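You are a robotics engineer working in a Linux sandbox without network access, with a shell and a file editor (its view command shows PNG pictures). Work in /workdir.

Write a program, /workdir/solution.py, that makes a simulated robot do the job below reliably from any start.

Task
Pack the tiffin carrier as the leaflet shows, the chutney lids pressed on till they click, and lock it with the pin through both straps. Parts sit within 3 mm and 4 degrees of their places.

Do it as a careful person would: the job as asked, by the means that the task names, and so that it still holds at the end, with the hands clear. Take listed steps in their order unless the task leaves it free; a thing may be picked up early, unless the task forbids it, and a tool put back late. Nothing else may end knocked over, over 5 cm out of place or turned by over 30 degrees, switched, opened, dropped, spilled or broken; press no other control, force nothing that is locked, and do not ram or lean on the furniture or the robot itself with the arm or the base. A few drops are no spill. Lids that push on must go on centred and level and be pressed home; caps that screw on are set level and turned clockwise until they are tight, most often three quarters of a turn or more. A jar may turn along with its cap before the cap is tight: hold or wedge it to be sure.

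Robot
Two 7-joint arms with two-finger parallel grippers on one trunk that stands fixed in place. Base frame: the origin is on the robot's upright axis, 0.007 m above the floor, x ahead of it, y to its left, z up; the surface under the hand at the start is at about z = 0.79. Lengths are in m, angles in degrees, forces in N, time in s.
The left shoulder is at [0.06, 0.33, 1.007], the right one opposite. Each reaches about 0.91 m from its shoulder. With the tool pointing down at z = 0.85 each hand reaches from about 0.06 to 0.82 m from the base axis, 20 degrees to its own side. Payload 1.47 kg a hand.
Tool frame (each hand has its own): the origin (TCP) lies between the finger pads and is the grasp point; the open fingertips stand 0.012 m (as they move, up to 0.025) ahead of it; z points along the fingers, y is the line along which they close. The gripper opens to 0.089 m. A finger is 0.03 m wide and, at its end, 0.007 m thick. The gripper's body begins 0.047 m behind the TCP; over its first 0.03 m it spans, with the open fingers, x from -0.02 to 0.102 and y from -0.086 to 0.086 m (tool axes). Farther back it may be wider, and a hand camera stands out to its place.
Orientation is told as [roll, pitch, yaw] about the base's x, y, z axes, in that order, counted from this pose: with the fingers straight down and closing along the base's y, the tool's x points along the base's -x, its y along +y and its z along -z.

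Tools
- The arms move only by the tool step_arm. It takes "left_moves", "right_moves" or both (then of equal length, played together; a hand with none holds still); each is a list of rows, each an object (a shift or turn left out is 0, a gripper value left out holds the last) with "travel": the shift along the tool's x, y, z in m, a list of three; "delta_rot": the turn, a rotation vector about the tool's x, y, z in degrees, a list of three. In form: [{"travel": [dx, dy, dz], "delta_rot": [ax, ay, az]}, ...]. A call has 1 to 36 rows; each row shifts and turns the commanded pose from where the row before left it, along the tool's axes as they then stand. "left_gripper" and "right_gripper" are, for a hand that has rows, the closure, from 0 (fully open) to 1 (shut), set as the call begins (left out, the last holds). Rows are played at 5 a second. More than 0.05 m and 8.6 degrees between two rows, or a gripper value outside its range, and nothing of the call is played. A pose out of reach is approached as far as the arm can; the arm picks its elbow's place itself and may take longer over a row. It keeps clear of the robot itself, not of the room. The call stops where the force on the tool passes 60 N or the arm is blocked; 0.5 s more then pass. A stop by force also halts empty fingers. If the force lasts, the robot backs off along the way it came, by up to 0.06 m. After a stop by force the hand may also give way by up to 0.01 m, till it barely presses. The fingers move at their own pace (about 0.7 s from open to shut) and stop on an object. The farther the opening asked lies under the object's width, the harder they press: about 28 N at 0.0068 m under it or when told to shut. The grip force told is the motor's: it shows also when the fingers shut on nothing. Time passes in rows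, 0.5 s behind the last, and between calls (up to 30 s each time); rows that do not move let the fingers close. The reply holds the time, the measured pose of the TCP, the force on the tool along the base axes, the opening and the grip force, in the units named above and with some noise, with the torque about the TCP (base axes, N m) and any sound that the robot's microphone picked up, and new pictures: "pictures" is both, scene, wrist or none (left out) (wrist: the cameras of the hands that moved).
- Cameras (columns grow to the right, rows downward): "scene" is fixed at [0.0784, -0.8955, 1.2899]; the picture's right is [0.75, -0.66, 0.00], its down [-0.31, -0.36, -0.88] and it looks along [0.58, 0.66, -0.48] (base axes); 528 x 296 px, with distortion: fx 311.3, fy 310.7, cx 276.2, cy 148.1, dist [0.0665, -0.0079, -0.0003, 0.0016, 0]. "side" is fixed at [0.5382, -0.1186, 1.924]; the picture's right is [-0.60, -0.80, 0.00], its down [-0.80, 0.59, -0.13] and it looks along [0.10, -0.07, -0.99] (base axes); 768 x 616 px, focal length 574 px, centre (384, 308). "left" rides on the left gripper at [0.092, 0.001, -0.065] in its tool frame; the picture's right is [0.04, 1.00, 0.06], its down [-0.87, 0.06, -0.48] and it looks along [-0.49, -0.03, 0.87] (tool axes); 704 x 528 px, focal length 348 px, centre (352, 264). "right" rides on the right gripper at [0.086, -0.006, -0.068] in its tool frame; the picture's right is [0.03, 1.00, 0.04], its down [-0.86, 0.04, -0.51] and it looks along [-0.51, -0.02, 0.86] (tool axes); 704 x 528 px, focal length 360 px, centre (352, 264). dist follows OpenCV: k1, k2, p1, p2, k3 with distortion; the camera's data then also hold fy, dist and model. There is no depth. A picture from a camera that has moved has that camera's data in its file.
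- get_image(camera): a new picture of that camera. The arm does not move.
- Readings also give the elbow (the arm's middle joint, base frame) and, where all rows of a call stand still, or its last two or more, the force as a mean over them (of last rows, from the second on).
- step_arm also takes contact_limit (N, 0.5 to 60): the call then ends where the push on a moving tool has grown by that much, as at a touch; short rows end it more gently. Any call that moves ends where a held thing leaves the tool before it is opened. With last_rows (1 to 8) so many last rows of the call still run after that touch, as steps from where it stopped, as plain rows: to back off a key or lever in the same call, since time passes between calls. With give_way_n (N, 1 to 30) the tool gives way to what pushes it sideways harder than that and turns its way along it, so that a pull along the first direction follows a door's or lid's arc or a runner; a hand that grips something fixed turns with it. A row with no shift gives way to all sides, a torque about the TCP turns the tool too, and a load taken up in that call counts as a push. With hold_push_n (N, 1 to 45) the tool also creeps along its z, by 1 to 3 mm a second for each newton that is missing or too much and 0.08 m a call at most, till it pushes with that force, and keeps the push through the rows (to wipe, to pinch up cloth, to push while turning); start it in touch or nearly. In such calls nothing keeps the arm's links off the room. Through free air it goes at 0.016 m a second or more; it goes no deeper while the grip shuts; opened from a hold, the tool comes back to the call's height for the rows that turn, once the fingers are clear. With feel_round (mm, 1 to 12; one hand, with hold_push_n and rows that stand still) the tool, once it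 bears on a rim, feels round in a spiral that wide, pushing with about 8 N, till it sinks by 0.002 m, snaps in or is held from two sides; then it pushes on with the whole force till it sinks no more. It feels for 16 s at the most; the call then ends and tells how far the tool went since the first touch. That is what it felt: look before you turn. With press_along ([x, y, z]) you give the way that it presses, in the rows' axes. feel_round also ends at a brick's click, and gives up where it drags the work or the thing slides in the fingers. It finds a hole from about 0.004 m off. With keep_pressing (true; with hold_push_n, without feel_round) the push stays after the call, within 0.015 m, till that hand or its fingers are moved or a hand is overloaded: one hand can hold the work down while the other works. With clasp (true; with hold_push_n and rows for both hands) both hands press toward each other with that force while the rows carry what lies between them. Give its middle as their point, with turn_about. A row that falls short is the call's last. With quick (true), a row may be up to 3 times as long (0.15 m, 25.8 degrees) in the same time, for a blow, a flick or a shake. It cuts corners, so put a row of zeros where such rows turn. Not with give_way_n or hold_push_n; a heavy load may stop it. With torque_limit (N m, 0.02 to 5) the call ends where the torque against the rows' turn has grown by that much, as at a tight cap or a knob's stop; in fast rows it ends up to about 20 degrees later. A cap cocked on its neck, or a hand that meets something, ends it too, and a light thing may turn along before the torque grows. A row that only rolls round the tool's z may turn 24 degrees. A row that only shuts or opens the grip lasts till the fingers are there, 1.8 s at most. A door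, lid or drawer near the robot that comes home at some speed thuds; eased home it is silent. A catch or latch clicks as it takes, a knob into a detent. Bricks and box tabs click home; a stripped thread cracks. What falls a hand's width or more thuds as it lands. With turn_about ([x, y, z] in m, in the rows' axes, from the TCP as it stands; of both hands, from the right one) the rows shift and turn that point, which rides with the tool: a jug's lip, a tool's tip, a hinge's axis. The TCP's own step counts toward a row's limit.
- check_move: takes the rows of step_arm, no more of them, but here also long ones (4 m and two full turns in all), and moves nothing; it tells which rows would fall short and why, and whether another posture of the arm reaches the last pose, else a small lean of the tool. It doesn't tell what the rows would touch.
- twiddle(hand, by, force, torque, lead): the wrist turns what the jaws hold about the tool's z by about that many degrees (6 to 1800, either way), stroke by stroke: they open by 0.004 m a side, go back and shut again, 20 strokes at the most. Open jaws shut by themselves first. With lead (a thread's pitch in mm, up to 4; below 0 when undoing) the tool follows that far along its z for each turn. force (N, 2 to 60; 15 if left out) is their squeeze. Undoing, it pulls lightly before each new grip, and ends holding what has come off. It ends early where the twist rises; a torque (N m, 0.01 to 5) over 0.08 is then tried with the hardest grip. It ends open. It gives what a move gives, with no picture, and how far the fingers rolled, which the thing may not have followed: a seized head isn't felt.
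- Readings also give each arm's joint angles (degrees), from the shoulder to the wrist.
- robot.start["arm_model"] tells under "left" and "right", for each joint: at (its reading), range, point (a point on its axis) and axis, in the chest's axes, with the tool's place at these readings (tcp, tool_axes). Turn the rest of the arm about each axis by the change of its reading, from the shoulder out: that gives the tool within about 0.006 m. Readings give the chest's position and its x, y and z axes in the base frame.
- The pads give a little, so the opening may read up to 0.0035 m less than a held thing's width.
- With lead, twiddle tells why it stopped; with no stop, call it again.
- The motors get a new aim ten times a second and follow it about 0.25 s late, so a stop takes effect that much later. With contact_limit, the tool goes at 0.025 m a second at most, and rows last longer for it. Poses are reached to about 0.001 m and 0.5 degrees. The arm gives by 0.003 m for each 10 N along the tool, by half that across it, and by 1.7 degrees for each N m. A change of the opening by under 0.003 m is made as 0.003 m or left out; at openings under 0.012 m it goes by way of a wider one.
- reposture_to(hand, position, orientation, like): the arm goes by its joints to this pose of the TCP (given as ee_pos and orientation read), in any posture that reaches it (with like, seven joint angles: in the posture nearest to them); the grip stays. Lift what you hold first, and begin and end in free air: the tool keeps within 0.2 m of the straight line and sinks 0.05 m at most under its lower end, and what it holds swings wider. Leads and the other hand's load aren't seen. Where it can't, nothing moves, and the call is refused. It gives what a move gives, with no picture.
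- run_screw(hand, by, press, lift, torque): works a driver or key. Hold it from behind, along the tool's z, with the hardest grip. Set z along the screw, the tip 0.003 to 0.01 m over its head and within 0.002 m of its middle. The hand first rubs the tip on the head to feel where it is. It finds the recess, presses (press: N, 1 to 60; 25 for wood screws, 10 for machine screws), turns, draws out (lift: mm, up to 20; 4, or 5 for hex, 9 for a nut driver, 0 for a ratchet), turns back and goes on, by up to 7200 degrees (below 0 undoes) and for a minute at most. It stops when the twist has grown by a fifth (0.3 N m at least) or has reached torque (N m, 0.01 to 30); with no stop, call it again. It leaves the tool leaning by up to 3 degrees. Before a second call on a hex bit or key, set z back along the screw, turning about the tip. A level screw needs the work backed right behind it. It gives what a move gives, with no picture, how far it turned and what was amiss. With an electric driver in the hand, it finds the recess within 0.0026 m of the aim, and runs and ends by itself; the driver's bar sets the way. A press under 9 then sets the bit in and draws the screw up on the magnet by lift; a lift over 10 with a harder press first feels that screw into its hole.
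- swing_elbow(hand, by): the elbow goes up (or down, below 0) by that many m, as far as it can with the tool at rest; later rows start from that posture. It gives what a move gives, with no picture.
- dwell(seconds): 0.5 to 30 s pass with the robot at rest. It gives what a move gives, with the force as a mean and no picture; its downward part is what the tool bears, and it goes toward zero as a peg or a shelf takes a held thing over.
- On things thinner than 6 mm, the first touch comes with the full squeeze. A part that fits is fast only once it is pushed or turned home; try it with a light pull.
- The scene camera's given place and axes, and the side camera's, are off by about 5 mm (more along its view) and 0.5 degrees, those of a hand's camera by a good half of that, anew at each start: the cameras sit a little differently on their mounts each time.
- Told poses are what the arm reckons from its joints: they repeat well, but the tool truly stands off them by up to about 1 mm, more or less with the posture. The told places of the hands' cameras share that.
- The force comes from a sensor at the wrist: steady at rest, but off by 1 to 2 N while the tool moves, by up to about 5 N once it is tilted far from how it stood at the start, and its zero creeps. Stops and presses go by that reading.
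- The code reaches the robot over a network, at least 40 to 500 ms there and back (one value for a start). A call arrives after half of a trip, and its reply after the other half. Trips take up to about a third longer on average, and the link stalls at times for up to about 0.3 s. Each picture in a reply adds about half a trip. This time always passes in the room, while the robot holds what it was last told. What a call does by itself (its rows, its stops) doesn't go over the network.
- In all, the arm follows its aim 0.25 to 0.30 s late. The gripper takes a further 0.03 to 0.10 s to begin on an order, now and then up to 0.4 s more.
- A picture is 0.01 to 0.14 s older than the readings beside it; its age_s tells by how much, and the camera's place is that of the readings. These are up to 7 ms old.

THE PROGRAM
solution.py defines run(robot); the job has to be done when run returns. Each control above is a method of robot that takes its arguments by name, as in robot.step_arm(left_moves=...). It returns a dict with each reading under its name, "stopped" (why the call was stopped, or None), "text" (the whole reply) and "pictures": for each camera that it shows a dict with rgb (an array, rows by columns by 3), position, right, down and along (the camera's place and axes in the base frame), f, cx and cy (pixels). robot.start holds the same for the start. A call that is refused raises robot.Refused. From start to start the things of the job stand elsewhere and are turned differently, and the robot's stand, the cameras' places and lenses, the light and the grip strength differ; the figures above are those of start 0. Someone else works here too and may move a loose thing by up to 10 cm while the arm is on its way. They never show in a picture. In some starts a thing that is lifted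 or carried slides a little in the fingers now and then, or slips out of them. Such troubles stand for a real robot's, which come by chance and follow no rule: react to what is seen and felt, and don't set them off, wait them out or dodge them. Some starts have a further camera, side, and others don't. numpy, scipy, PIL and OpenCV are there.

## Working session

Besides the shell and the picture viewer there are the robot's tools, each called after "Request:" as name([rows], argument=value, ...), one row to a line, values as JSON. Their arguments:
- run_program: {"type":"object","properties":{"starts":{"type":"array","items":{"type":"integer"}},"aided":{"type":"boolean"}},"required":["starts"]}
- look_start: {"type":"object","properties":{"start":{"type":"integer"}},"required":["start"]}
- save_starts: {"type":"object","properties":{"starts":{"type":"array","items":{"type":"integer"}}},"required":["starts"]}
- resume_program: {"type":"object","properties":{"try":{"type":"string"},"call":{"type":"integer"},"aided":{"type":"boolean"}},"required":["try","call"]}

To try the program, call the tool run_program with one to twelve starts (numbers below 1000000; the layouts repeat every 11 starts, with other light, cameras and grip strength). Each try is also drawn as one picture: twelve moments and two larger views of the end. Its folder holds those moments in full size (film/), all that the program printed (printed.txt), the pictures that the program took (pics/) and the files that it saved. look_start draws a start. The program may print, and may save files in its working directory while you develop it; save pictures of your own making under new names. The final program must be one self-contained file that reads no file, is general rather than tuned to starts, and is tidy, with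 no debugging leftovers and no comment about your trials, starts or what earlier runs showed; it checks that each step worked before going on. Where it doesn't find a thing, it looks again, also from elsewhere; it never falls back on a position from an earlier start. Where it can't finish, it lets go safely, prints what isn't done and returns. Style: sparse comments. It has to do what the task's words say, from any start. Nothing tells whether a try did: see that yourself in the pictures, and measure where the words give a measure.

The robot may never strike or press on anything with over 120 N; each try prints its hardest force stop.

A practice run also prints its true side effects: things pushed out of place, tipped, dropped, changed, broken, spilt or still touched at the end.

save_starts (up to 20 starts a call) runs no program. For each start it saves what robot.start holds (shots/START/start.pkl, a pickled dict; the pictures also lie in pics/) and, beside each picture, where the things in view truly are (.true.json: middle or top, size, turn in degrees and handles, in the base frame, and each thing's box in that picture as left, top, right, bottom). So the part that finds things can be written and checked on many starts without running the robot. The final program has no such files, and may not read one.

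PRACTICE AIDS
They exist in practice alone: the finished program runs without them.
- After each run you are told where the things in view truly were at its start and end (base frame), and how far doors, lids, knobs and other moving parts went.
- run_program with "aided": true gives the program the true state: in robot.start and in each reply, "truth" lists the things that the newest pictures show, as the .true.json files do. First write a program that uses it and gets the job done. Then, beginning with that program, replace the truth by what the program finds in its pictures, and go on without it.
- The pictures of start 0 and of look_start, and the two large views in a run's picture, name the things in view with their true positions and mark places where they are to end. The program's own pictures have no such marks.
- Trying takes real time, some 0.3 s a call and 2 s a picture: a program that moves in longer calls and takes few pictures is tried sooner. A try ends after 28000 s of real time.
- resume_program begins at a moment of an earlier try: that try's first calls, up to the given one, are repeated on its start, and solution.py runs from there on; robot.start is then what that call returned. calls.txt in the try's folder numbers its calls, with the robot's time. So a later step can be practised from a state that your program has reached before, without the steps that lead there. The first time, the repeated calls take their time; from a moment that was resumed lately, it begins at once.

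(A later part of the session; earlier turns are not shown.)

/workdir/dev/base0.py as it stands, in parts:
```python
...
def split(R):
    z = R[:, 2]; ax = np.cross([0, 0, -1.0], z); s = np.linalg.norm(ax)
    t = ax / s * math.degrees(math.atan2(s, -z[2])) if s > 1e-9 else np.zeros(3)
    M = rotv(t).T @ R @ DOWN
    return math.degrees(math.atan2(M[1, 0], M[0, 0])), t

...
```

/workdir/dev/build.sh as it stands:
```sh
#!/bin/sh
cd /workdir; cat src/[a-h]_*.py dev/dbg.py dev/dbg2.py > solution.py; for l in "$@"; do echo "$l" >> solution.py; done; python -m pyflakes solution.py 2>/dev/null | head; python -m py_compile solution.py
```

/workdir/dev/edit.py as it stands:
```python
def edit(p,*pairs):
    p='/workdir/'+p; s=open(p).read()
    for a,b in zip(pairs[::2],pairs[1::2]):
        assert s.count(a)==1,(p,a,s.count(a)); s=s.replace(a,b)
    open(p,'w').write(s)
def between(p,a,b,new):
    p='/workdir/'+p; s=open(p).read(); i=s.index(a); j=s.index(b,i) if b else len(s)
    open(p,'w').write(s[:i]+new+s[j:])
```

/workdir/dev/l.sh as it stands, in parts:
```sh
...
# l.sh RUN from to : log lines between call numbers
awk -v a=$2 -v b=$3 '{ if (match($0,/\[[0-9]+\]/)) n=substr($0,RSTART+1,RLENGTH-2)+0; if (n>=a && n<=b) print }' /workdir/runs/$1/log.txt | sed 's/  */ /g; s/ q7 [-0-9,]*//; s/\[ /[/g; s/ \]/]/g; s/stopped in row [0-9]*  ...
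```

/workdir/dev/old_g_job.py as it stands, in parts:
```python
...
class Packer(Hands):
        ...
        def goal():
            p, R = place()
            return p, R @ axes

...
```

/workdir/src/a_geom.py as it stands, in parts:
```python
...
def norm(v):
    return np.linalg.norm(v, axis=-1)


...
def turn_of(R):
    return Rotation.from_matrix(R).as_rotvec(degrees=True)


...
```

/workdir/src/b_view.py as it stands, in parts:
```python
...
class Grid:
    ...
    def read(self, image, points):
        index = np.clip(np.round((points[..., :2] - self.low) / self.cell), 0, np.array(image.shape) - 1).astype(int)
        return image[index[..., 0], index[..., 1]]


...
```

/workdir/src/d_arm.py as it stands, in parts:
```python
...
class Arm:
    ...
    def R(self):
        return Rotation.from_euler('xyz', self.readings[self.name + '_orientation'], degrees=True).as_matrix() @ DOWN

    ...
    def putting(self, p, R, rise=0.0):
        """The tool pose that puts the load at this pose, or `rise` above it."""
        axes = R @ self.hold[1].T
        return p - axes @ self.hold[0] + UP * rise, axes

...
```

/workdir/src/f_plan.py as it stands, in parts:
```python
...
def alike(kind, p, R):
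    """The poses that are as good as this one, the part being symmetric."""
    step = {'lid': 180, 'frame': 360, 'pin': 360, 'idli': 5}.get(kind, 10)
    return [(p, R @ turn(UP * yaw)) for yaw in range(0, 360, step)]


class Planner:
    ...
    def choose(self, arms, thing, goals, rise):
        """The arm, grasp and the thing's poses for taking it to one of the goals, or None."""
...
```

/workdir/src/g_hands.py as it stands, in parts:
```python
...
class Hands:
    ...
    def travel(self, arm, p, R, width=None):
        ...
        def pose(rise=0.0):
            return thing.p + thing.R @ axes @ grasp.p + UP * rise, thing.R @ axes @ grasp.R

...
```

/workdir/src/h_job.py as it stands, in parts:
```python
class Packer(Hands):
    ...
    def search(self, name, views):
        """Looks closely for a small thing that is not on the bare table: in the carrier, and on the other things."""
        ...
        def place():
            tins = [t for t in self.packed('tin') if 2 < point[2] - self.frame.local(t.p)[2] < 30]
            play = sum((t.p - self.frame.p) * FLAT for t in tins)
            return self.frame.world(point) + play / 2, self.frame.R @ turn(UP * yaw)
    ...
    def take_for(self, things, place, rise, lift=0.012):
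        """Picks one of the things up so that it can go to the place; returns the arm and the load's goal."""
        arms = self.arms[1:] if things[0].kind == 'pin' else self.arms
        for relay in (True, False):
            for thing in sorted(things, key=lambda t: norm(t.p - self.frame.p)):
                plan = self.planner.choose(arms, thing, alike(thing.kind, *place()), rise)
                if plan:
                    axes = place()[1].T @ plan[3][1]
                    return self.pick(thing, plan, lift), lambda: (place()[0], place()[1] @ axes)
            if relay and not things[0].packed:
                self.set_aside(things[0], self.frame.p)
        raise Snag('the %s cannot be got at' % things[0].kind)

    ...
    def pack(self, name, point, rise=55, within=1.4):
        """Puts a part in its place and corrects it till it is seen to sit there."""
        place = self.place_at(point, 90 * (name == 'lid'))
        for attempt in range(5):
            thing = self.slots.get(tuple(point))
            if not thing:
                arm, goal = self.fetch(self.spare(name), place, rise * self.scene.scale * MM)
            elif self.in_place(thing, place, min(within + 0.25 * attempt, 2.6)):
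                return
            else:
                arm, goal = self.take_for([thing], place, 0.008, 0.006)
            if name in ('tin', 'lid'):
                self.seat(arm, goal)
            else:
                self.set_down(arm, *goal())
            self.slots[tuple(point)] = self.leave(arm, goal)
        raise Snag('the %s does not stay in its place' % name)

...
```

Request:
resume_program(try="022_start72", call=316, aided=true)

```text
start 72: the program ran to its end; ended at 1790 s after 420 calls; force stops 0; side effects: none; picture: runs/027_start72/film.png
truly, at the start (base frame, m): tiffin frame middle [0.755, -0.191, 0.753], turned -112.0 degrees; tiffin tin middle [0.596, 0.001, 0.72], turned 178.0 degrees; tiffin tin middle [0.57, -0.218, 0.72], turned -179.0 degrees; idli middle [0.693, 0.196, 0.711], turned 54.0 degrees; idli middle [0.643, 0.234, 0.711], turned 10.0 degrees; idli middle [0.612, 0.185, 0.711], turned 51.0 degrees; mint chutney pot middle [0.592, -0.477, 0.71], turned 156.0 degrees; tomato chutney pot middle [0.609, -0.349, 0.71], turned -174.0 degrees; tiffin lid middle [0.758, 0.026, 0.721], turned -88.0 degrees; locking pin middle [0.746, -0.346, 0.703], turned -117.0 degrees; chutney pot lid middle [0.504, -0.377, 0.703], turned 165.0 degrees; chutney pot lid middle [0.5, -0.483, 0.703], turned 150.0 degrees
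truly, at the end (base frame, m): tiffin frame middle [0.612, 0.039, 0.753], turned -40.0 degrees; tiffin tin middle [0.588, -0.007, 0.769], turned 23.0 degrees; tiffin tin middle [0.61, 0.038, 0.725], turned -120.0 degrees; mint chutney pot middle [0.613, -0.008, 0.762], turned -25.0 degrees; tomato chutney pot middle [0.56, -0.005, 0.762], turned 50.0 degrees; tiffin lid middle [0.758, 0.026, 0.721], turned -88.0 degrees; locking pin middle [0.746, -0.346, 0.703], turned -117.0 degrees; chutney pot lid middle [0.56, -0.005, 0.773], turned -167.0 degrees; chutney pot lid middle [0.613, -0.008, 0.773], turned 23.0 degrees
Snag: the fingers missed the cap
Snag: the cap slipped in the fingers
Snag: the cap did not go on the red pot
Snag: the cap slipped in the fingers
Snag: the tin does not go home
Not done: the check of the pots, the lid, the pin
```

```bash
cd /workdir && grep -v "^  \[" runs/027_start72/log.txt | grep -v "^    fit\|^    load" | cut -c1-170 | head -150
```

```text
> free_hands [2]
> look_round [6] 0
> find_carrier [24] (  )
    down v010 [0.89, 0.89] play [ 0.4 -2. ] top d [ 0.4  0.1 -0.6] tilt 0.0/0 frame 1.00 d [-0.   0.1 -0.2] yaw -89.5 -89.0 eye [  7. -13. 283.]
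> search [26] cap (  )
< search (cap)
> bring_frame [32]
STATE 32 6
===== the lid of the red pot
> cap_pot [32] red pot
> set_aside [32] cap [0.592  0.0001 0.6975]
> pick [32] cap (left tilt14 ([ 0.6163 -0.0252  0.7803] ))
< SNAG pick the fingers missed the cap
< SNAG set_aside the fingers missed the cap
< SNAG cap_pot the fingers missed the cap
> free_hands [41]
> look_round [44] 1
> find_carrier [62] (  )
    down v024 [0.88, 0.88] play [ 0.5 -2.1] top d [ 0.5  0.2 -0.6] tilt 0.0/0 frame 1.00 d [-0.   0.3 -0.2] yaw -89.4 -89.0 eye [  5. -15. 283.]
> search [64] cap (  )
< search (cap)
> bring_frame [70]
STATE 70 6
===== the lid of the red pot
> cap_pot [70] red pot
> set_aside [70] cap [0.592  0.0003 0.6975]
> pick [70] cap (right tilt0 ([ 0.6048 -0.0231  0.7722] ))
< pick right
> put_down [77] right ([ 0.54   -0.21    0.6975] )
< lower 0.0010
> pack [84] red pot [ 0.  26.5 48.2]
> in_place [84] pot  1.9000
    down v031 [0.81, 0.81] play [ 0.7 -2.1] top d [ 0.1  0.2 -0.6] tilt 0.0/0 frame 0.99 d [-0.6  0.3 -0.2] yaw -89.6 -89.0 eye [  4.  20. 283.]
< in_place False
> pick [86] pot (left tilt14 ([ 0.6203 -0.0159  0.7457] )) 0.0060
< pick left
< lower 0.0002
> in_place [99] pot  2.1500
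    down v034 [0.88, 0.88] play [ 0.6 -1.7] top d [ 0.7  0.7 -0.6] tilt 0.0/0 frame 0.94 d [ 0.   0.4 -0.2] yaw -89.7 -89.0 eye [ -6.   9. 331.]
< in_place True
> set_cap [101] pot
> fetch [101] (cap cap)  0.0750
> pick [101] cap (right tilt0 ([ 0.54   -0.21    0.6975] )) 0.0120
< pick right
< SNAG fetch the cap slipped in the fingers
< SNAG set_cap the cap slipped in the fingers
< SNAG cap_pot the cap slipped in the fingers
> free_hands [112]
> look_round [118] 2
> find_carrier [136] (  )
    down v045 [0.88, 0.88] play [ 0.3 -2.3] top  frame 1.00  yaw -89.4  eye [  7. -14. 283.]
> bring_frame [138]
STATE 138 6
===== the lid of the red pot
> cap_pot [138] red pot
> pack [138] red pot [ 0.  26.5 48.2]
> in_place [138] pot  1.9000
    down v046 [0.89, 0.89] play [ 0.4 -2.3] top  frame 0.99  yaw -89.5  eye [  5. -14. 283.]
< in_place True
> set_cap [140] pot
> fetch [140] (cap cap)  0.0750
> pick [140] cap (right tilt0 ([ 0.5406 -0.2059  0.6975] )) 0.0120
< pick right
< fetch (right )
< lower 0.0071
< lower 0.0086
< lower 0.0088
< lower 0.0076
< lower 0.0085
< lower 0.0089
< lower 0.0091
> turn_over [182] right [0.592  0.0007 0.6975]
> put_down [190] left ([0.65   0.41   0.6975] )
< lower 0.0004
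< SNAG set_cap the cap did not go on the red pot
< SNAG cap_pot the cap did not go on the red pot
> free_hands [197]
> look_round [201] 3
> find_carrier [219] (  )
    down v067 [0.9, 0.9] play [ 0.4 -2.3] top d [ 0.4  0.3 -0.6] tilt 0.0/0 frame 1.00 d [ 0.1  0.5 -0.2] yaw -89.4 -89.0 eye [  5. -15. 283.]
> bring_frame [221]
STATE 221 6
===== the lid of the red pot
> cap_pot [221] red pot
> pack [221] red pot [ 0.  26.5 48.2]
> in_place [221] pot  1.9000
    down v068 [0.89, 0.89] play [ 0.5 -2.2] top d [ 0.6  0.3 -0.6] tilt 0.0/0 frame 1.00 d [ 0.1  0.5 -0.2] yaw -89.4 -89.0 eye [  6. -14. 283.]
< in_place True
> set_cap [223] pot
> fetch [223] (cap cap)  0.0750
> pick [223] cap (left tilt0 ([0.6517 0.4102 0.6975] )) 0.0120
< pick left
< fetch (left )
< lower 0.0018
< set_cap cap
> press_cap [242] cap pot
    down v073 [0.89, 0.89] play [ 0.8 -1.9] top d [ 0.6  0.6 -0.6] tilt 0.0/0 frame 0.95 d [-0.1  0.5 -0.2] yaw -89.7 -89.0 eye [ -6.   8. 330.]
< press_cap True
> pack [256] cap [ 0.  26.5 65.3]
> in_place [256] cap  1.5000
    down v074 [0.89, 0.89] play [ 0.7 -1.1] top d [-0.3  0.9 -0.6] tilt 0.0/0 frame 0.95 d [-0.  -0.  -0.2] yaw -89.6 -89.0 eye [ 12.   1. 331.]
< in_place True
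STATE 258 7
===== the lid of the green pot
> cap_pot [258] green pot
> pack [258] green pot [  0.  -26.5  48.2]
> in_place [258] pot  1.9000
    down v075 [0.89, 0.89] play [ 0.7 -1.2] top d [-0.3  0.8 -0.6] tilt 0.0/0 frame 0.96 d [ 0.  -0.  -0.2] yaw -89.6 -89.0 eye [ 11.   3. 331.]
< in_place True
> set_cap [260] pot
> fetch [260] (cap)  0.0750
> pick [260] cap (right tilt0 ([ 0.5005 -0.483   0.6975] )) 0.0120
< pick right
< SNAG fetch the cap slipped in the fingers
< SNAG set_cap the cap slipped in the fingers
< SNAG cap_pot the cap slipped in the fingers
> free_hands [271]
> look_round [276] 4
> find_carrier [294] (  )
    down v086 [0.89, 0.89] play [ 0.4 -2.2] top d [-0.5  0.2 -0.6] tilt 0.0/0 frame 1.00 d [ 0.1  0.4 -0.2] yaw -89.5 -89.0 eye [  6. -15. 283.]
> bring_frame [296]
STATE 296 7
===== the lid of the green pot
> cap_pot [296] green pot
> pack [296] green pot [  0.  -26.5  48.2]
> in_place [296] pot  1.9000
    down v087 [0.88, 0.88] play [ 0.4 -2.3] top d [-0.6 -0.  -0.6] tilt 0.0/0 frame 0.99 d [ 0.   0.3 -0.2] yaw -89.4 -89.0 eye [  6. -13. 283.]
< in_place True
> set_cap [298] pot
> fetch [298] (cap)  0.0750
> pick [298] cap (right tilt0 ([ 0.511  -0.4369  0.6975] )) 0.0120
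< pick right
< fetch (right )
< lower 0.0016
< set_cap cap
> press_cap [315] cap pot
    down v092 [0.81, 0.81] play [ 0.7 -2.3] top d [-0.7  0.2 -0.6] tilt 0.0/0 frame 0.98 d [-0.5  0.4 -0.2] yaw -89.6 -89.0 eye [  4.  19. 283.]
< press_cap True
> pack [328] cap [  0.  -26.5  65.3]
> in_place [328] cap  1.5000
    down v093 [0.89, 0.89] play [ 0.5 -2.3] top d [-0.4  0.1 -0.6] tilt 0.0/0 frame 0.99 d [ 0.1  0.4 -0.2] yaw -89.4 -89.0 eye [ -2. -14. 283.]
< in_place False
> pick [330] cap (left tilt0 ([ 0.5646 -0.0018  0.7628] )) 0.0060
< pick left
< lower -0.0001
> in_place [343] cap  1.7500
    down v096 [0.89, 0.89] play [ 0.5 -1.8] top d [-0.3  0.5 -0.6] tilt 0.0/0 frame 0.94 d [ 0.2  0.3 -0.2] yaw -89.5 -89.0 eye [ -6.   9. 330.]
< in_place True
STATE 345 8
===== the check of the pots
```

```bash
cd /workdir && sed -n '/===== the check of the pots/,$p' runs/027_start72/log.txt | cut -c1-190 | sed 's/q7 [-0-9,]*//' | head -75
```

```text
===== the check of the pots
> check_upper_tin [345]
> pack [345] tin [ 0.   0.  44.6]
> in_place [345] tin  1.9000
  [346] t1654 l n3 [0.5336 0.0119 0.9434] err [-0.3  0.6 -0.1] 0.4 F [ 0.2 -1.   0.4] M [0.18 0.07 0.06] w 54.5/0.0    
  [347] look v097 left
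    down v097 [0.89, 0.89] play [ 0.6 -1.8] top d [-0.3  0.9 -0.6] tilt 0.0/0 frame 0.94 d [ 0.   0.7 -0.2] yaw -89.6 -89.0 eye [ -6.   8. 331.]
  [348] t1658 l n7 [0.5897 0.0098 0.8971] err [-0.   0.4  0. ] 0.1 F [ 0.3 -1.5  0.1] M [0.19 0.04 0.01] w 54.5/0.0    
  [349] look v098 left
    fit tin solid 0.70 moved [ 0.4 -0.2 -0.8] [-0.3 -0.8 -0. ] TRUTH d [-0.2  0.8 -1.5] tilt 0.8/0 v098
< in_place False
> pick [349] tin (right tilt0 ([ 0.5927 -0.0011  0.7421] )) 0.0060
  [350] t1669 l n21 [0.399  0.4596 1.2198] err [-1.  -0.4 -0.2] 0.2 F [ 0.  -0.6  0.4] M [0.13 0.02 0.05] w 54.5/0.1    
  [351] t1674 r n20 [ 0.5667 -0.0517  0.8993] err [ 1.1 -0.8  0. ] 0.1 F [0.  1.2 0.1] M [-0.23 -0.04  0.04] w 16.8/0.0    
  [352] look v099 right
    fit tin solid 0.68 moved [-0.2 -0.4  0. ] [0. 0. 0.] TRUTH d [-0.5  0.5 -0.6] tilt 0.0/0 v099
    fit tin solid 0.68 moved [-1.2  0.1  0. ] [0. 0. 0.] TRUTH d [-0.5  0.5 -0.6] tilt 0.0/0 v099
  [353] t1677 r n6 [ 0.5653 -0.0514  0.8343] err [-0.1 -0.1  0. ] 0.0 F [0.1 1.1 0.2] M [-0.14 -0.02  0.04] w 16.8/0.0    
  [354] look v100 right
    fit tin solid 0.45 moved [ 0.  -0.4  0. ] [0. 0. 0.] TRUTH d [-0.5  0.1 -0.6] tilt 0.0/0 v100
  [355] t1682 r n2 [ 0.565  -0.0516  0.7892] err [-0.4 -0.3 -0.1] 0.0 F [-0.4  1.   0.6] M [-0.16 -0.06  0.04] w 16.8/0.2  3  
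  [356] t1683 r n0 [ 0.5649 -0.0515  0.7895]  F [-0.6  1.   0.9] M [-0.14 -0.09  0.1 ] w 4.8/26.8    
  [357] t1684 r n1 [ 0.5652 -0.0517  0.7936] err [ 0.1 -0.3 -1.7] 0.4 F [ 0.2  1.2 -2.3] M [-0.3   0.1   0.03] w 4.8/27.0    
< pick right
> seat [357] right 
  [358] t1686 r n0 [ 0.5652 -0.0518  0.794 ]  F [-0.3  1.2 -2.2] M [-0.31  0.03  0.03] w 4.8/26.8    
  [359] t1692 r n25 [0.6209 0.0489 0.7972] err [ 1.1  0.  -0.3] 0.4 F [-0.2  1.5 -1.9] M [-0.09 -0.09  0.03] w 4.8/26.1    
  [360] t1694 r n8 [0.6206 0.049  0.7943] err [ 0.8  0.1 11.8] 0.1 F [ 0.2  1.  -0.4] M [-0.16 -0.06  0.07] w 4.8/26.5  4 TOUCH 
< lower 0.0048
  [361] t1695 r n1 [0.6207 0.0494 0.7937] err [0.1 0.4 4.4] 0.1 F [0.3 1.7 4.8] M [-0.28  0.03  0.05] w 4.8/26.7    
  [362] t1697 r n1 [0.6198 0.0483 0.7944] err [-0.8 -0.7  0.1] 0.1 F [ 0.2  1.4 -0.5] M [-0.12 -0.04  0.04] w 4.8/26.8    
  [363] t1698 r n1 [0.6194 0.0493 0.798 ] err [-1.   0.5 -0.3] 0.4 F [ 0.2  1.1 -2.3] M [-0.04 -0.05  0.04] w 4.8/26.6    
  [364] look v101 right
    load tin [0.78, 0.55, 0.34, 0.34] moved(tool) [-2.2  0.2  1.1] [-0.1 -0.2  0.1] TRUTH d [ 0.2 -0.8 -0.2] tilt 0.5/1 v101
  [365] t1701 r n1 [0.6178 0.0493 0.7982] err [0.1 0.5 0.1] 0.3 F [-0.6  1.2 -2. ] M [-0.04 -0.16  0.03] w 4.8/26.6    
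  [366] t1702 r n0 [0.6179 0.0492 0.7981]  F [-0.2  0.9 -2.2] M [ 0.   -0.12  0.04] w 4.8/26.1    
  [367] t1704 r n1 [0.6179 0.0492 0.7981] err [ 0.2  0.4 -0.6] 0.2 F [-0.3  0.7 -2.3] M [ 0.03 -0.12  0.03] w 4.8/26.8    
  [368] t1706 r n8 [0.6178 0.049  0.7941] err [ 0.1  0.2 10.4] 0.1 F [-0.6  1.3 -0.9] M [-0.11 -0.1   0.02] w 4.8/26.5  4 TOUCH 
< lower 0.0034
  [369] t1707 r n1 [0.6182 0.049  0.7934] err [0.4 0.  4.3] 0.1 F [-0.6  0.5  4.8] M [-0.24  0.03  0.04] w 4.8/26.8    
  [370] t1709 r n1 [0.6177 0.0483 0.794 ] err [-0.1 -0.7 -0.1] 0.0 F [ 0.1  1.2 -0.5] M [-0.08 -0.04  0.04] w 4.8/27.2    
  [371] t1710 r n1 [0.6178 0.0482 0.7975] err [ 0.  -0.6 -0.6] 0.2 F [-0.5  1.  -2.3] M [-0.03 -0.14  0.04] w 4.8/26.7    
  [372] look v102 right
    load tin [0.78, 0.78, 0.34, 0.28] moved(tool) [ 0.1  0.3 -0.7] [-0.  -0.2  0. ] TRUTH d [ 0.1 -0.4 -1.2] tilt 0.1/1 v102
  [373] t1713 r n1 [0.6175 0.0477 0.7982] err [-0.   0.1  0.1] 0.1 F [-0.4  1.  -2.2] M [-0.03 -0.13  0.03] w 4.8/26.4    
  [374] t1714 r n0 [0.6176 0.0477 0.7983]  F [-0.4  1.  -2.3] M [-0.02 -0.13  0.03] w 4.8/26.5    
  [375] t1715 r n1 [0.6176 0.0477 0.7983] err [ 0.1  0.1 -0.4] 0.1 F [-0.3  1.  -2.3] M [-0.02 -0.12  0.03] w 4.8/26.3    
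  [376] t1717 r n8 [0.6177 0.0478 0.7941] err [ 0.2  0.2 10.4] 0.2 F [-0.1  1.2 -1.2] M [-0.08 -0.04  0.03] w 4.8/26.7  4 TOUCH 
< lower 0.0034
  [377] t1719 r n1 [0.618  0.0482 0.7936] err [0.3 0.4 4.5] 0.0 F [0.2 1.5 4.3] M [-0.25  0.01  0.06] w 4.8/26.8    
  [378] t1720 r n1 [0.6173 0.0473 0.794 ] err [-0.4 -0.5 -0.1] 0.0 F [ 0.1  1.3 -0.7] M [-0.1  -0.06  0.04] w 4.8/26.8    
  [379] t1721 r n1 [0.6177 0.0471 0.7972] err [ 0.1 -0.6 -0.9] 0.2 F [ 0.   0.7 -2. ] M [ 0.03 -0.06  0.04] w 4.8/26.7    
  [380] look v103 right
    load tin [0.76, 0.77, 0.33, 0.28] moved(tool) [ 0.2  0.2 -0.4] [-0.  -0.2  0. ] TRUTH d [ 0.7 -0.5 -0.7] tilt 0.2/1 v103
  [381] t1724 r n1 [0.6171 0.0468 0.7976] err [-0.3  0.4  0.3] 0.2 F [-0.1  1.  -2.3] M [-0.02 -0.08  0.04] w 4.8/27.3    
  [382] t1726 r n0 [0.6173 0.0468 0.7977]  F [ 0.   0.8 -2.4] M [ 0.   -0.07  0.04] w 4.8/26.7    
  [383] t1727 r n1 [0.6173 0.0466 0.7987] err [-0.1  0.2  0.3] 0.2 F [ 0.   1.2 -2.4] M [-0.05 -0.07  0.04] w 4.8/26.6    
  [384] t1729 r n8 [0.6173 0.0466 0.7942] err [-0.1  0.2 10.8] 0.1 F [-0.7  0.8 -0.8] M [-0.08 -0.05  0.02] w 4.8/26.7  4 TOUCH 
< lower 0.0038
  [385] t1731 r n1 [0.6178 0.0472 0.7936] err [0.5 0.6 4.4] 0.1 F [-0.6  0.9  4.4] M [-0.21  0.04  0.04] w 4.8/26.9    
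  [386] t1732 r n1 [0.6171 0.0464 0.7939] err [-0.2 -0.2 -0.3] 0.1 F [ 0.4  1.5 -0.7] M [-0.1  -0.05  0.04] w 4.8/26.9    
  [387] t1733 r n1 [0.6169 0.0462 0.7975] err [-0.3 -0.3 -0.6] 0.2 F [ 0.   1.1 -2.1] M [-0.04 -0.08  0.03] w 4.8/26.7    
  [388] look v104 right
    load tin [0.77, 0.78, 0.34, 0.3] moved(tool) [-0.5  0.3  0. ] [-0.2 -0.2 -0. ] TRUTH d [ 0.3 -0.6 -0.7] tilt 0.4/1 v104
  [389] t1736 r n1 [0.6168 0.0458 0.7981] err [0.1 0.2 0.6] 0.4 F [ 0.   1.2 -2.2] M [-0.04 -0.07  0.03] w 4.8/26.2    
  [390] t1737 r n0 [0.6168 0.0458 0.7979]  F [-0.   1.1 -2.3] M [-0.03 -0.08  0.03] w 4.8/26.2    
  [391] t1739 r n1 [0.6168 0.0458 0.7979] err [ 0.1  0.2 -0.6] 0.4 F [ 0.   1.  -2.4] M [-0.02 -0.07  0.03] w 4.8/26.9    
  [392] t1741 r n8 [0.6172 0.0463 0.7938] err [ 0.5  0.7 10.3] 0.4 F [-0.2  0.9 -0.7] M [-0.07 -0.08  0.02] w 4.8/26.6  4 TOUCH 
< lower 0.0033
  [393] t1742 r n1 [0.6174 0.0465 0.7933] err [0.2 0.2 4.5] 0.2 F [-0.4  1.3  4.5] M [-0.22  0.01  0.04] w 4.8/26.8    
  [394] t1744 r n1 [0.6168 0.0457 0.7942] err [-0.4 -0.6  0.4] 0.3 F [0.2 1.7 0. ] M [-0.08 -0.11  0.04] w 4.8/26.6    
  [395] t1745 r n1 [0.6168 0.0454 0.798 ] err [-0.3 -0.7  0.1] 0.2 F [ 0.   1.2 -2.2] M [-0.04 -0.08  0.03] w 4.8/26.7    
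  [396] look v105 right
    load tin [0.79, 0.8, 0.33, 0.31] moved(tool) [ 0.1  0.2 -0.1] [-0.1 -0.1 -0. ] TRUTH d [ 1.  -0.3 -1.1] tilt 0.2/0 v105
  [397] t1748 r n1 [0.6159 0.045  0.798 ] err [-0.3  0.3 -0.1] 0.2 F [-0.3  1.  -2.1] M [-0.02 -0.12  0.03] w 4.8/26.2    
```

```bash
cd /workdir && python - <<'E'
import glob,re,collections
c=collections.Counter()
for f in sorted(glob.glob('runs/0[12][0-9]_start*/log.txt')):
    if f<'runs/017': continue
    L=open(f).read().split('\n')
    for i,l in enumerate(L):
        if l.startswith('> pick') and l.endswith('0.0060'):
            j=next((k for k in range(i,min(i+25,len(L))) if L[k].startswith('< pick')),None)
            if j:
                n=[int(m.group(1)) for x in L[j+1:j+5] for m in [re.search(r' n(\d+) ',x)] if m and m.group(1)!='0']
                c[l.split()[3],n[0] if n else None]+=1
print(sorted(c.items(),key=str))
exec(open('dev/edit.py').read())
edit('src/h_job.py', """                plan = self.planner.choose(arms, thing, alike(thing.kind, *place()), rise)
                if plan:
                    axes = place()[1].T @ plan[3][1]
""", """                goals = alike(thing.kind, *place())
                plan = self.planner.choose(arms, thing, goals, rise)
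                if plan:
                    # Between the straps, a tin or the lid cannot be swung round.
                    nearest = max(goals, key=lambda pose: np.trace(pose[1].T @ plan[2][1]))
                    axes = place()[1].T @ (nearest if thing.packed and thing.kind in ('tin', 'lid') else plan[3])[1]
""", """                arm, goal = self.take_for([thing], place, 0.008, 0.006)
""", """                arm, goal = self.take_for([thing], place, 0.008, 0.006)
                if name != 'lid' and norm(turn_of(goal()[1] @ thing.R.T)) > 16:
                    self.travel(arm, *arm.putting(*goal(), 0.008))
""")
E
dev/build.sh "MOST_SNAGS = 3" "RESUME='/workdir/runs/027_start72/state345.pkl'"
```

```text
[(('cap', 1), 27), (('cap', 2), 1), (('idli', 1), 33), (('lid', 1), 2), (('pot', 1), 1), (('pot', 3), 2), (('pot', 4), 4), (('pot', 5), 2), (('pot', 6), 1), (('tin', 1), 12), (('tin', 2), 1), (('tin', 25), 1), (('tin', 5), 1)]
```

Request:
resume_program(try="027_start72", call=661, aided=true)

```text
start 72: the program ran to its end; ended at 1851 s after 82 calls; force stops 0; side effects: chutney lid was dropped, not set down; picture: runs/028_start72/film.png
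truly, at the start (base frame, m): tiffin frame middle [0.755, -0.191, 0.753], turned -112.0 degrees; tiffin tin middle [0.596, 0.001, 0.72], turned 178.0 degrees; tiffin tin middle [0.57, -0.218, 0.72], turned -179.0 degrees; idli middle [0.693, 0.196, 0.711], turned 54.0 degrees; idli middle [0.643, 0.234, 0.711], turned 10.0 degrees; idli middle [0.612, 0.185, 0.711], turned 51.0 degrees; mint chutney pot middle [0.592, -0.477, 0.71], turned 156.0 degrees; tomato chutney pot middle [0.609, -0.349, 0.71], turned -174.0 degrees; tiffin lid middle [0.758, 0.026, 0.721], turned -88.0 degrees; locking pin middle [0.746, -0.346, 0.703], turned -117.0 degrees; chutney pot lid middle [0.504, -0.377, 0.703], turned 165.0 degrees; chutney pot lid middle [0.5, -0.483, 0.703], turned 150.0 degrees
truly, at the end (base frame, m): tiffin frame middle [0.586, -0.017, 0.753], turned -90.0 degrees; tiffin tin middle [0.585, -0.017, 0.765], turned -158.0 degrees; tiffin tin middle [0.585, -0.018, 0.725], turned -171.0 degrees; mint chutney pot middle [0.553, -0.02, 0.758], turned 157.0 degrees; tomato chutney pot middle [0.616, -0.019, 0.758], turned -111.0 degrees; tiffin lid middle [0.758, 0.026, 0.721], turned -88.0 degrees; locking pin middle [0.746, -0.346, 0.703], turned -117.0 degrees; chutney pot lid middle [0.581, -0.048, 0.764], turned -62.0 degrees; chutney pot lid middle [0.584, 0.012, 0.753], turned 179.0 degrees
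Snag: the carrier is not where it was
Snag: the fingers missed the cap
Snag: the fingers missed the cap
Not done: the check of the pots, the lid, the pin
```

```bash
cd /workdir && cut -c1-190 runs/028_start72/log.txt | sed 's/q7 [-0-9,]*//' | head -16; cat dev/f.py | head -30; ls runs/028_start72 runs/028_start72/pics | head -20
```

```text
  [1] look v000 left
  [2] look v001 right
> bring_frame [2]
STATE 2 8
===== the check of the pots
> check_upper_tin [2]
> pack [2] tin [ 0.   0.  44.6]
> in_place [2] tin  1.9000
  [3] t1650 l n5 [0.5345 0.0107 0.9436] err [0.4 0.3 0.1] 0.1 F [ 0.1 -1.   0.2] M [0.15 0.04 0.05] w 54.7/0.0    
  [4] look v002 left
< SNAG in_place the carrier is not where it was
< SNAG pack the carrier is not where it was
< SNAG check_upper_tin the carrier is not where it was
> free_hands [4]
  [5] t1653 l n1 [0.5346 0.0107 0.9438] err [0. 0. 0.] 0.0 F [ 0.  -1.   0.3] M [0.16 0.04 0.05] w 54.7/0.1    
  [6] t1658 l n21 [0.3988 0.4612 1.2183] err [-1.2  1.2 -1.7] 0.4 F [ 0.  -0.6  0.3] M [0.14 0.08 0.06] w 54.7/0.0    
# usage: f.py run view[:kind] ...   overlays of the logged fits (magenta result, yellow prior)
exec(open('/workdir/dev/common.py').read())
def fits_of(run):
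    F=[]
    with open(f'/workdir/runs/{run}/fits.pkl','rb') as f:
        try:
            while 1:
                names,d,p,R,a,k=pickle.load(f); t=Thing(d['kind'],d['p'],d['scale']); vars(t).update(d); F.append((names,t,p,R,a,k))
        except EOFError: pass
    return F
if __name__=='__main__':
  ims=[]; run=None
  for arg in sys.argv[1:]:
    if 'start' in arg: run=arg; F=fits_of(run); continue
    n,*kind=arg.split(':'); v=vload(run,int(n)); fs=[f for f in F if len(f[0])<3 and 'v%03d'%int(n) in f[0] and (not kind or f[1].kind in kind)]
    if kind: im=zoomed(v,[f[1] for f in fs],size=528); im=np.hstack([im,im[:,:176]*0])
    else:
        im=bgr(v)
        for _,t,p,R,_,_ in fs:
            o=copy.copy(t); o.p,o.R=p,R; draw(im,v,o); draw(im,v,t,(255,0,255))
    cv2.putText(im,n,(5,25),0,.9,(0,255,255),2); ims.append(im)
  n=len(ims)
  if all(':' in a or 'start' in a for a in sys.argv[1:]): montage([i[:,:528] for i in ims],min(n,4) if n!=6 else 3,.66 if n>2 else 1)
  else: montage(ims,*((1,1) if n==1 else (2,1) if n==2 else (2,.85) if n<=4 else (3,.66) if n<=6 else (4,.5)))
runs/028_start72:
calls.txt
film
film.png
fits.pkl
log.txt
pics
printed.txt
solution.py
state2.pkl
state27.pkl
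state64.pkl
v000.pkl
v001.pkl
v002.pkl
v003.pkl
v004.pkl
v005.pkl
v006.pkl
v007.pkl
```

```bash
cd /workdir && python dev/f.py 027_start72 97 028_start72 2; sed -n 2,4p runs/028_start72/calls.txt >/dev/null; diff <(head -661 runs/027_start72/calls.txt) <(head -661 runs/028_start72/calls.txt) | head -4
```

```text
427,490c427,490
< 427 1110.3 s step_arm
< 428 1112.7 s dwell
< 429 1113.9 s step_arm
```

View /workdir/v/a.png

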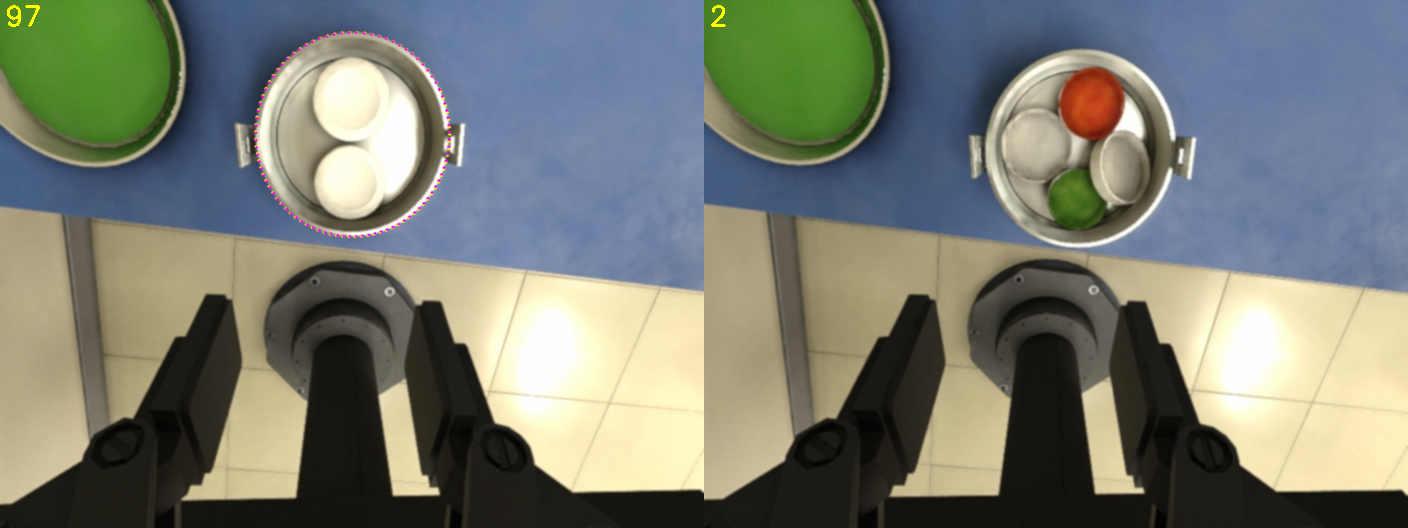

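```bash
cd /workdir && dev/build.sh "MOST_SNAGS = 8"; df -h /workdir | tail -1; cat dev/check.py
```

```text
/dev/vda        252G   17G   65G  21% /
# end state of aided runs, from the truth of the last pictures
exec(open('/workdir/dev/common.py').read())
def errors(T):
    by=collections.defaultdict(list)
    for u in T: by[u['name']].append(u)
    f=by['tiffin frame'][0]; s=f['size'][0]/.128; fr=Thing('frame',np.r_[f['centre'][:2],f['foot_top_z'][0]],s,f['yaw'])
    loc=lambda u: fr.local(np.array(u['centre']))
    near=lambda n:[u for u in by[n] if norm(loc(u)[:2])<60]
    tins=sorted(near('tiffin tin'),key=lambda u:u['centre'][2]); out=[]
    def e(u,pl,par=None):
        a=min(norm((loc(u)-q)[:2]) for q in pl)*s; b=a if par is None else min(norm((loc(u)-loc(par)-q)[:2]) for q in pl)*s
        return ('%.1f'%a if par is None else '%.1f/%.1f'%(a,b))+'!'*int(max(a,b)>2.5)+('T%d!'%u['tilt'] if u['tilt']>2 else '')
    out+=['tin']+[e(u,[0*X]) for u in tins]+['idli']+[e(u,IDLI_PLACES,tins[0]) for u in near('idli')]
    pots=near('tomato chutney pot')+near('mint chutney pot')
    out+=['pot']+[e(u,[POT_PLACES['red pot' if 'tomato' in u['name'] else 'green pot']],tins[-1]) for u in pots]
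    out+=['cap']+['%.1f'%h+'!'*int(h>11.3) for h in [loc(u)[2]-loc(pots[0])[2] for u in near('chutney pot lid')]]
    for u in near('tiffin lid'): out+=['lid',e(u,[0*X]),'%.0f°'%wrap(u['yaw']-f['yaw'],180),'z%.1f'%loc(u)[2]]
    for u in near('locking pin'): out+=['pin',e(u,[8.2*X]),str(((loc(u)-[8.2,0,95.8])*s).round(1))]
    return ' '.join(out)
if __name__=='__main__':
  for run in sorted(r.split('/')[-1] for a in sys.argv[1:] for r in glob.glob(f'/workdir/runs/{a}*')):
    for f in sorted(glob.glob(f'/workdir/runs/{run}/v[0-9]*.pkl'))[::-1]:
        T=pickle.load(open(f,'rb'))['truth']
        if any(u['name']=='tiffin frame' for u in T): break
    print(run[:4]+run[9:],errors(T))
```

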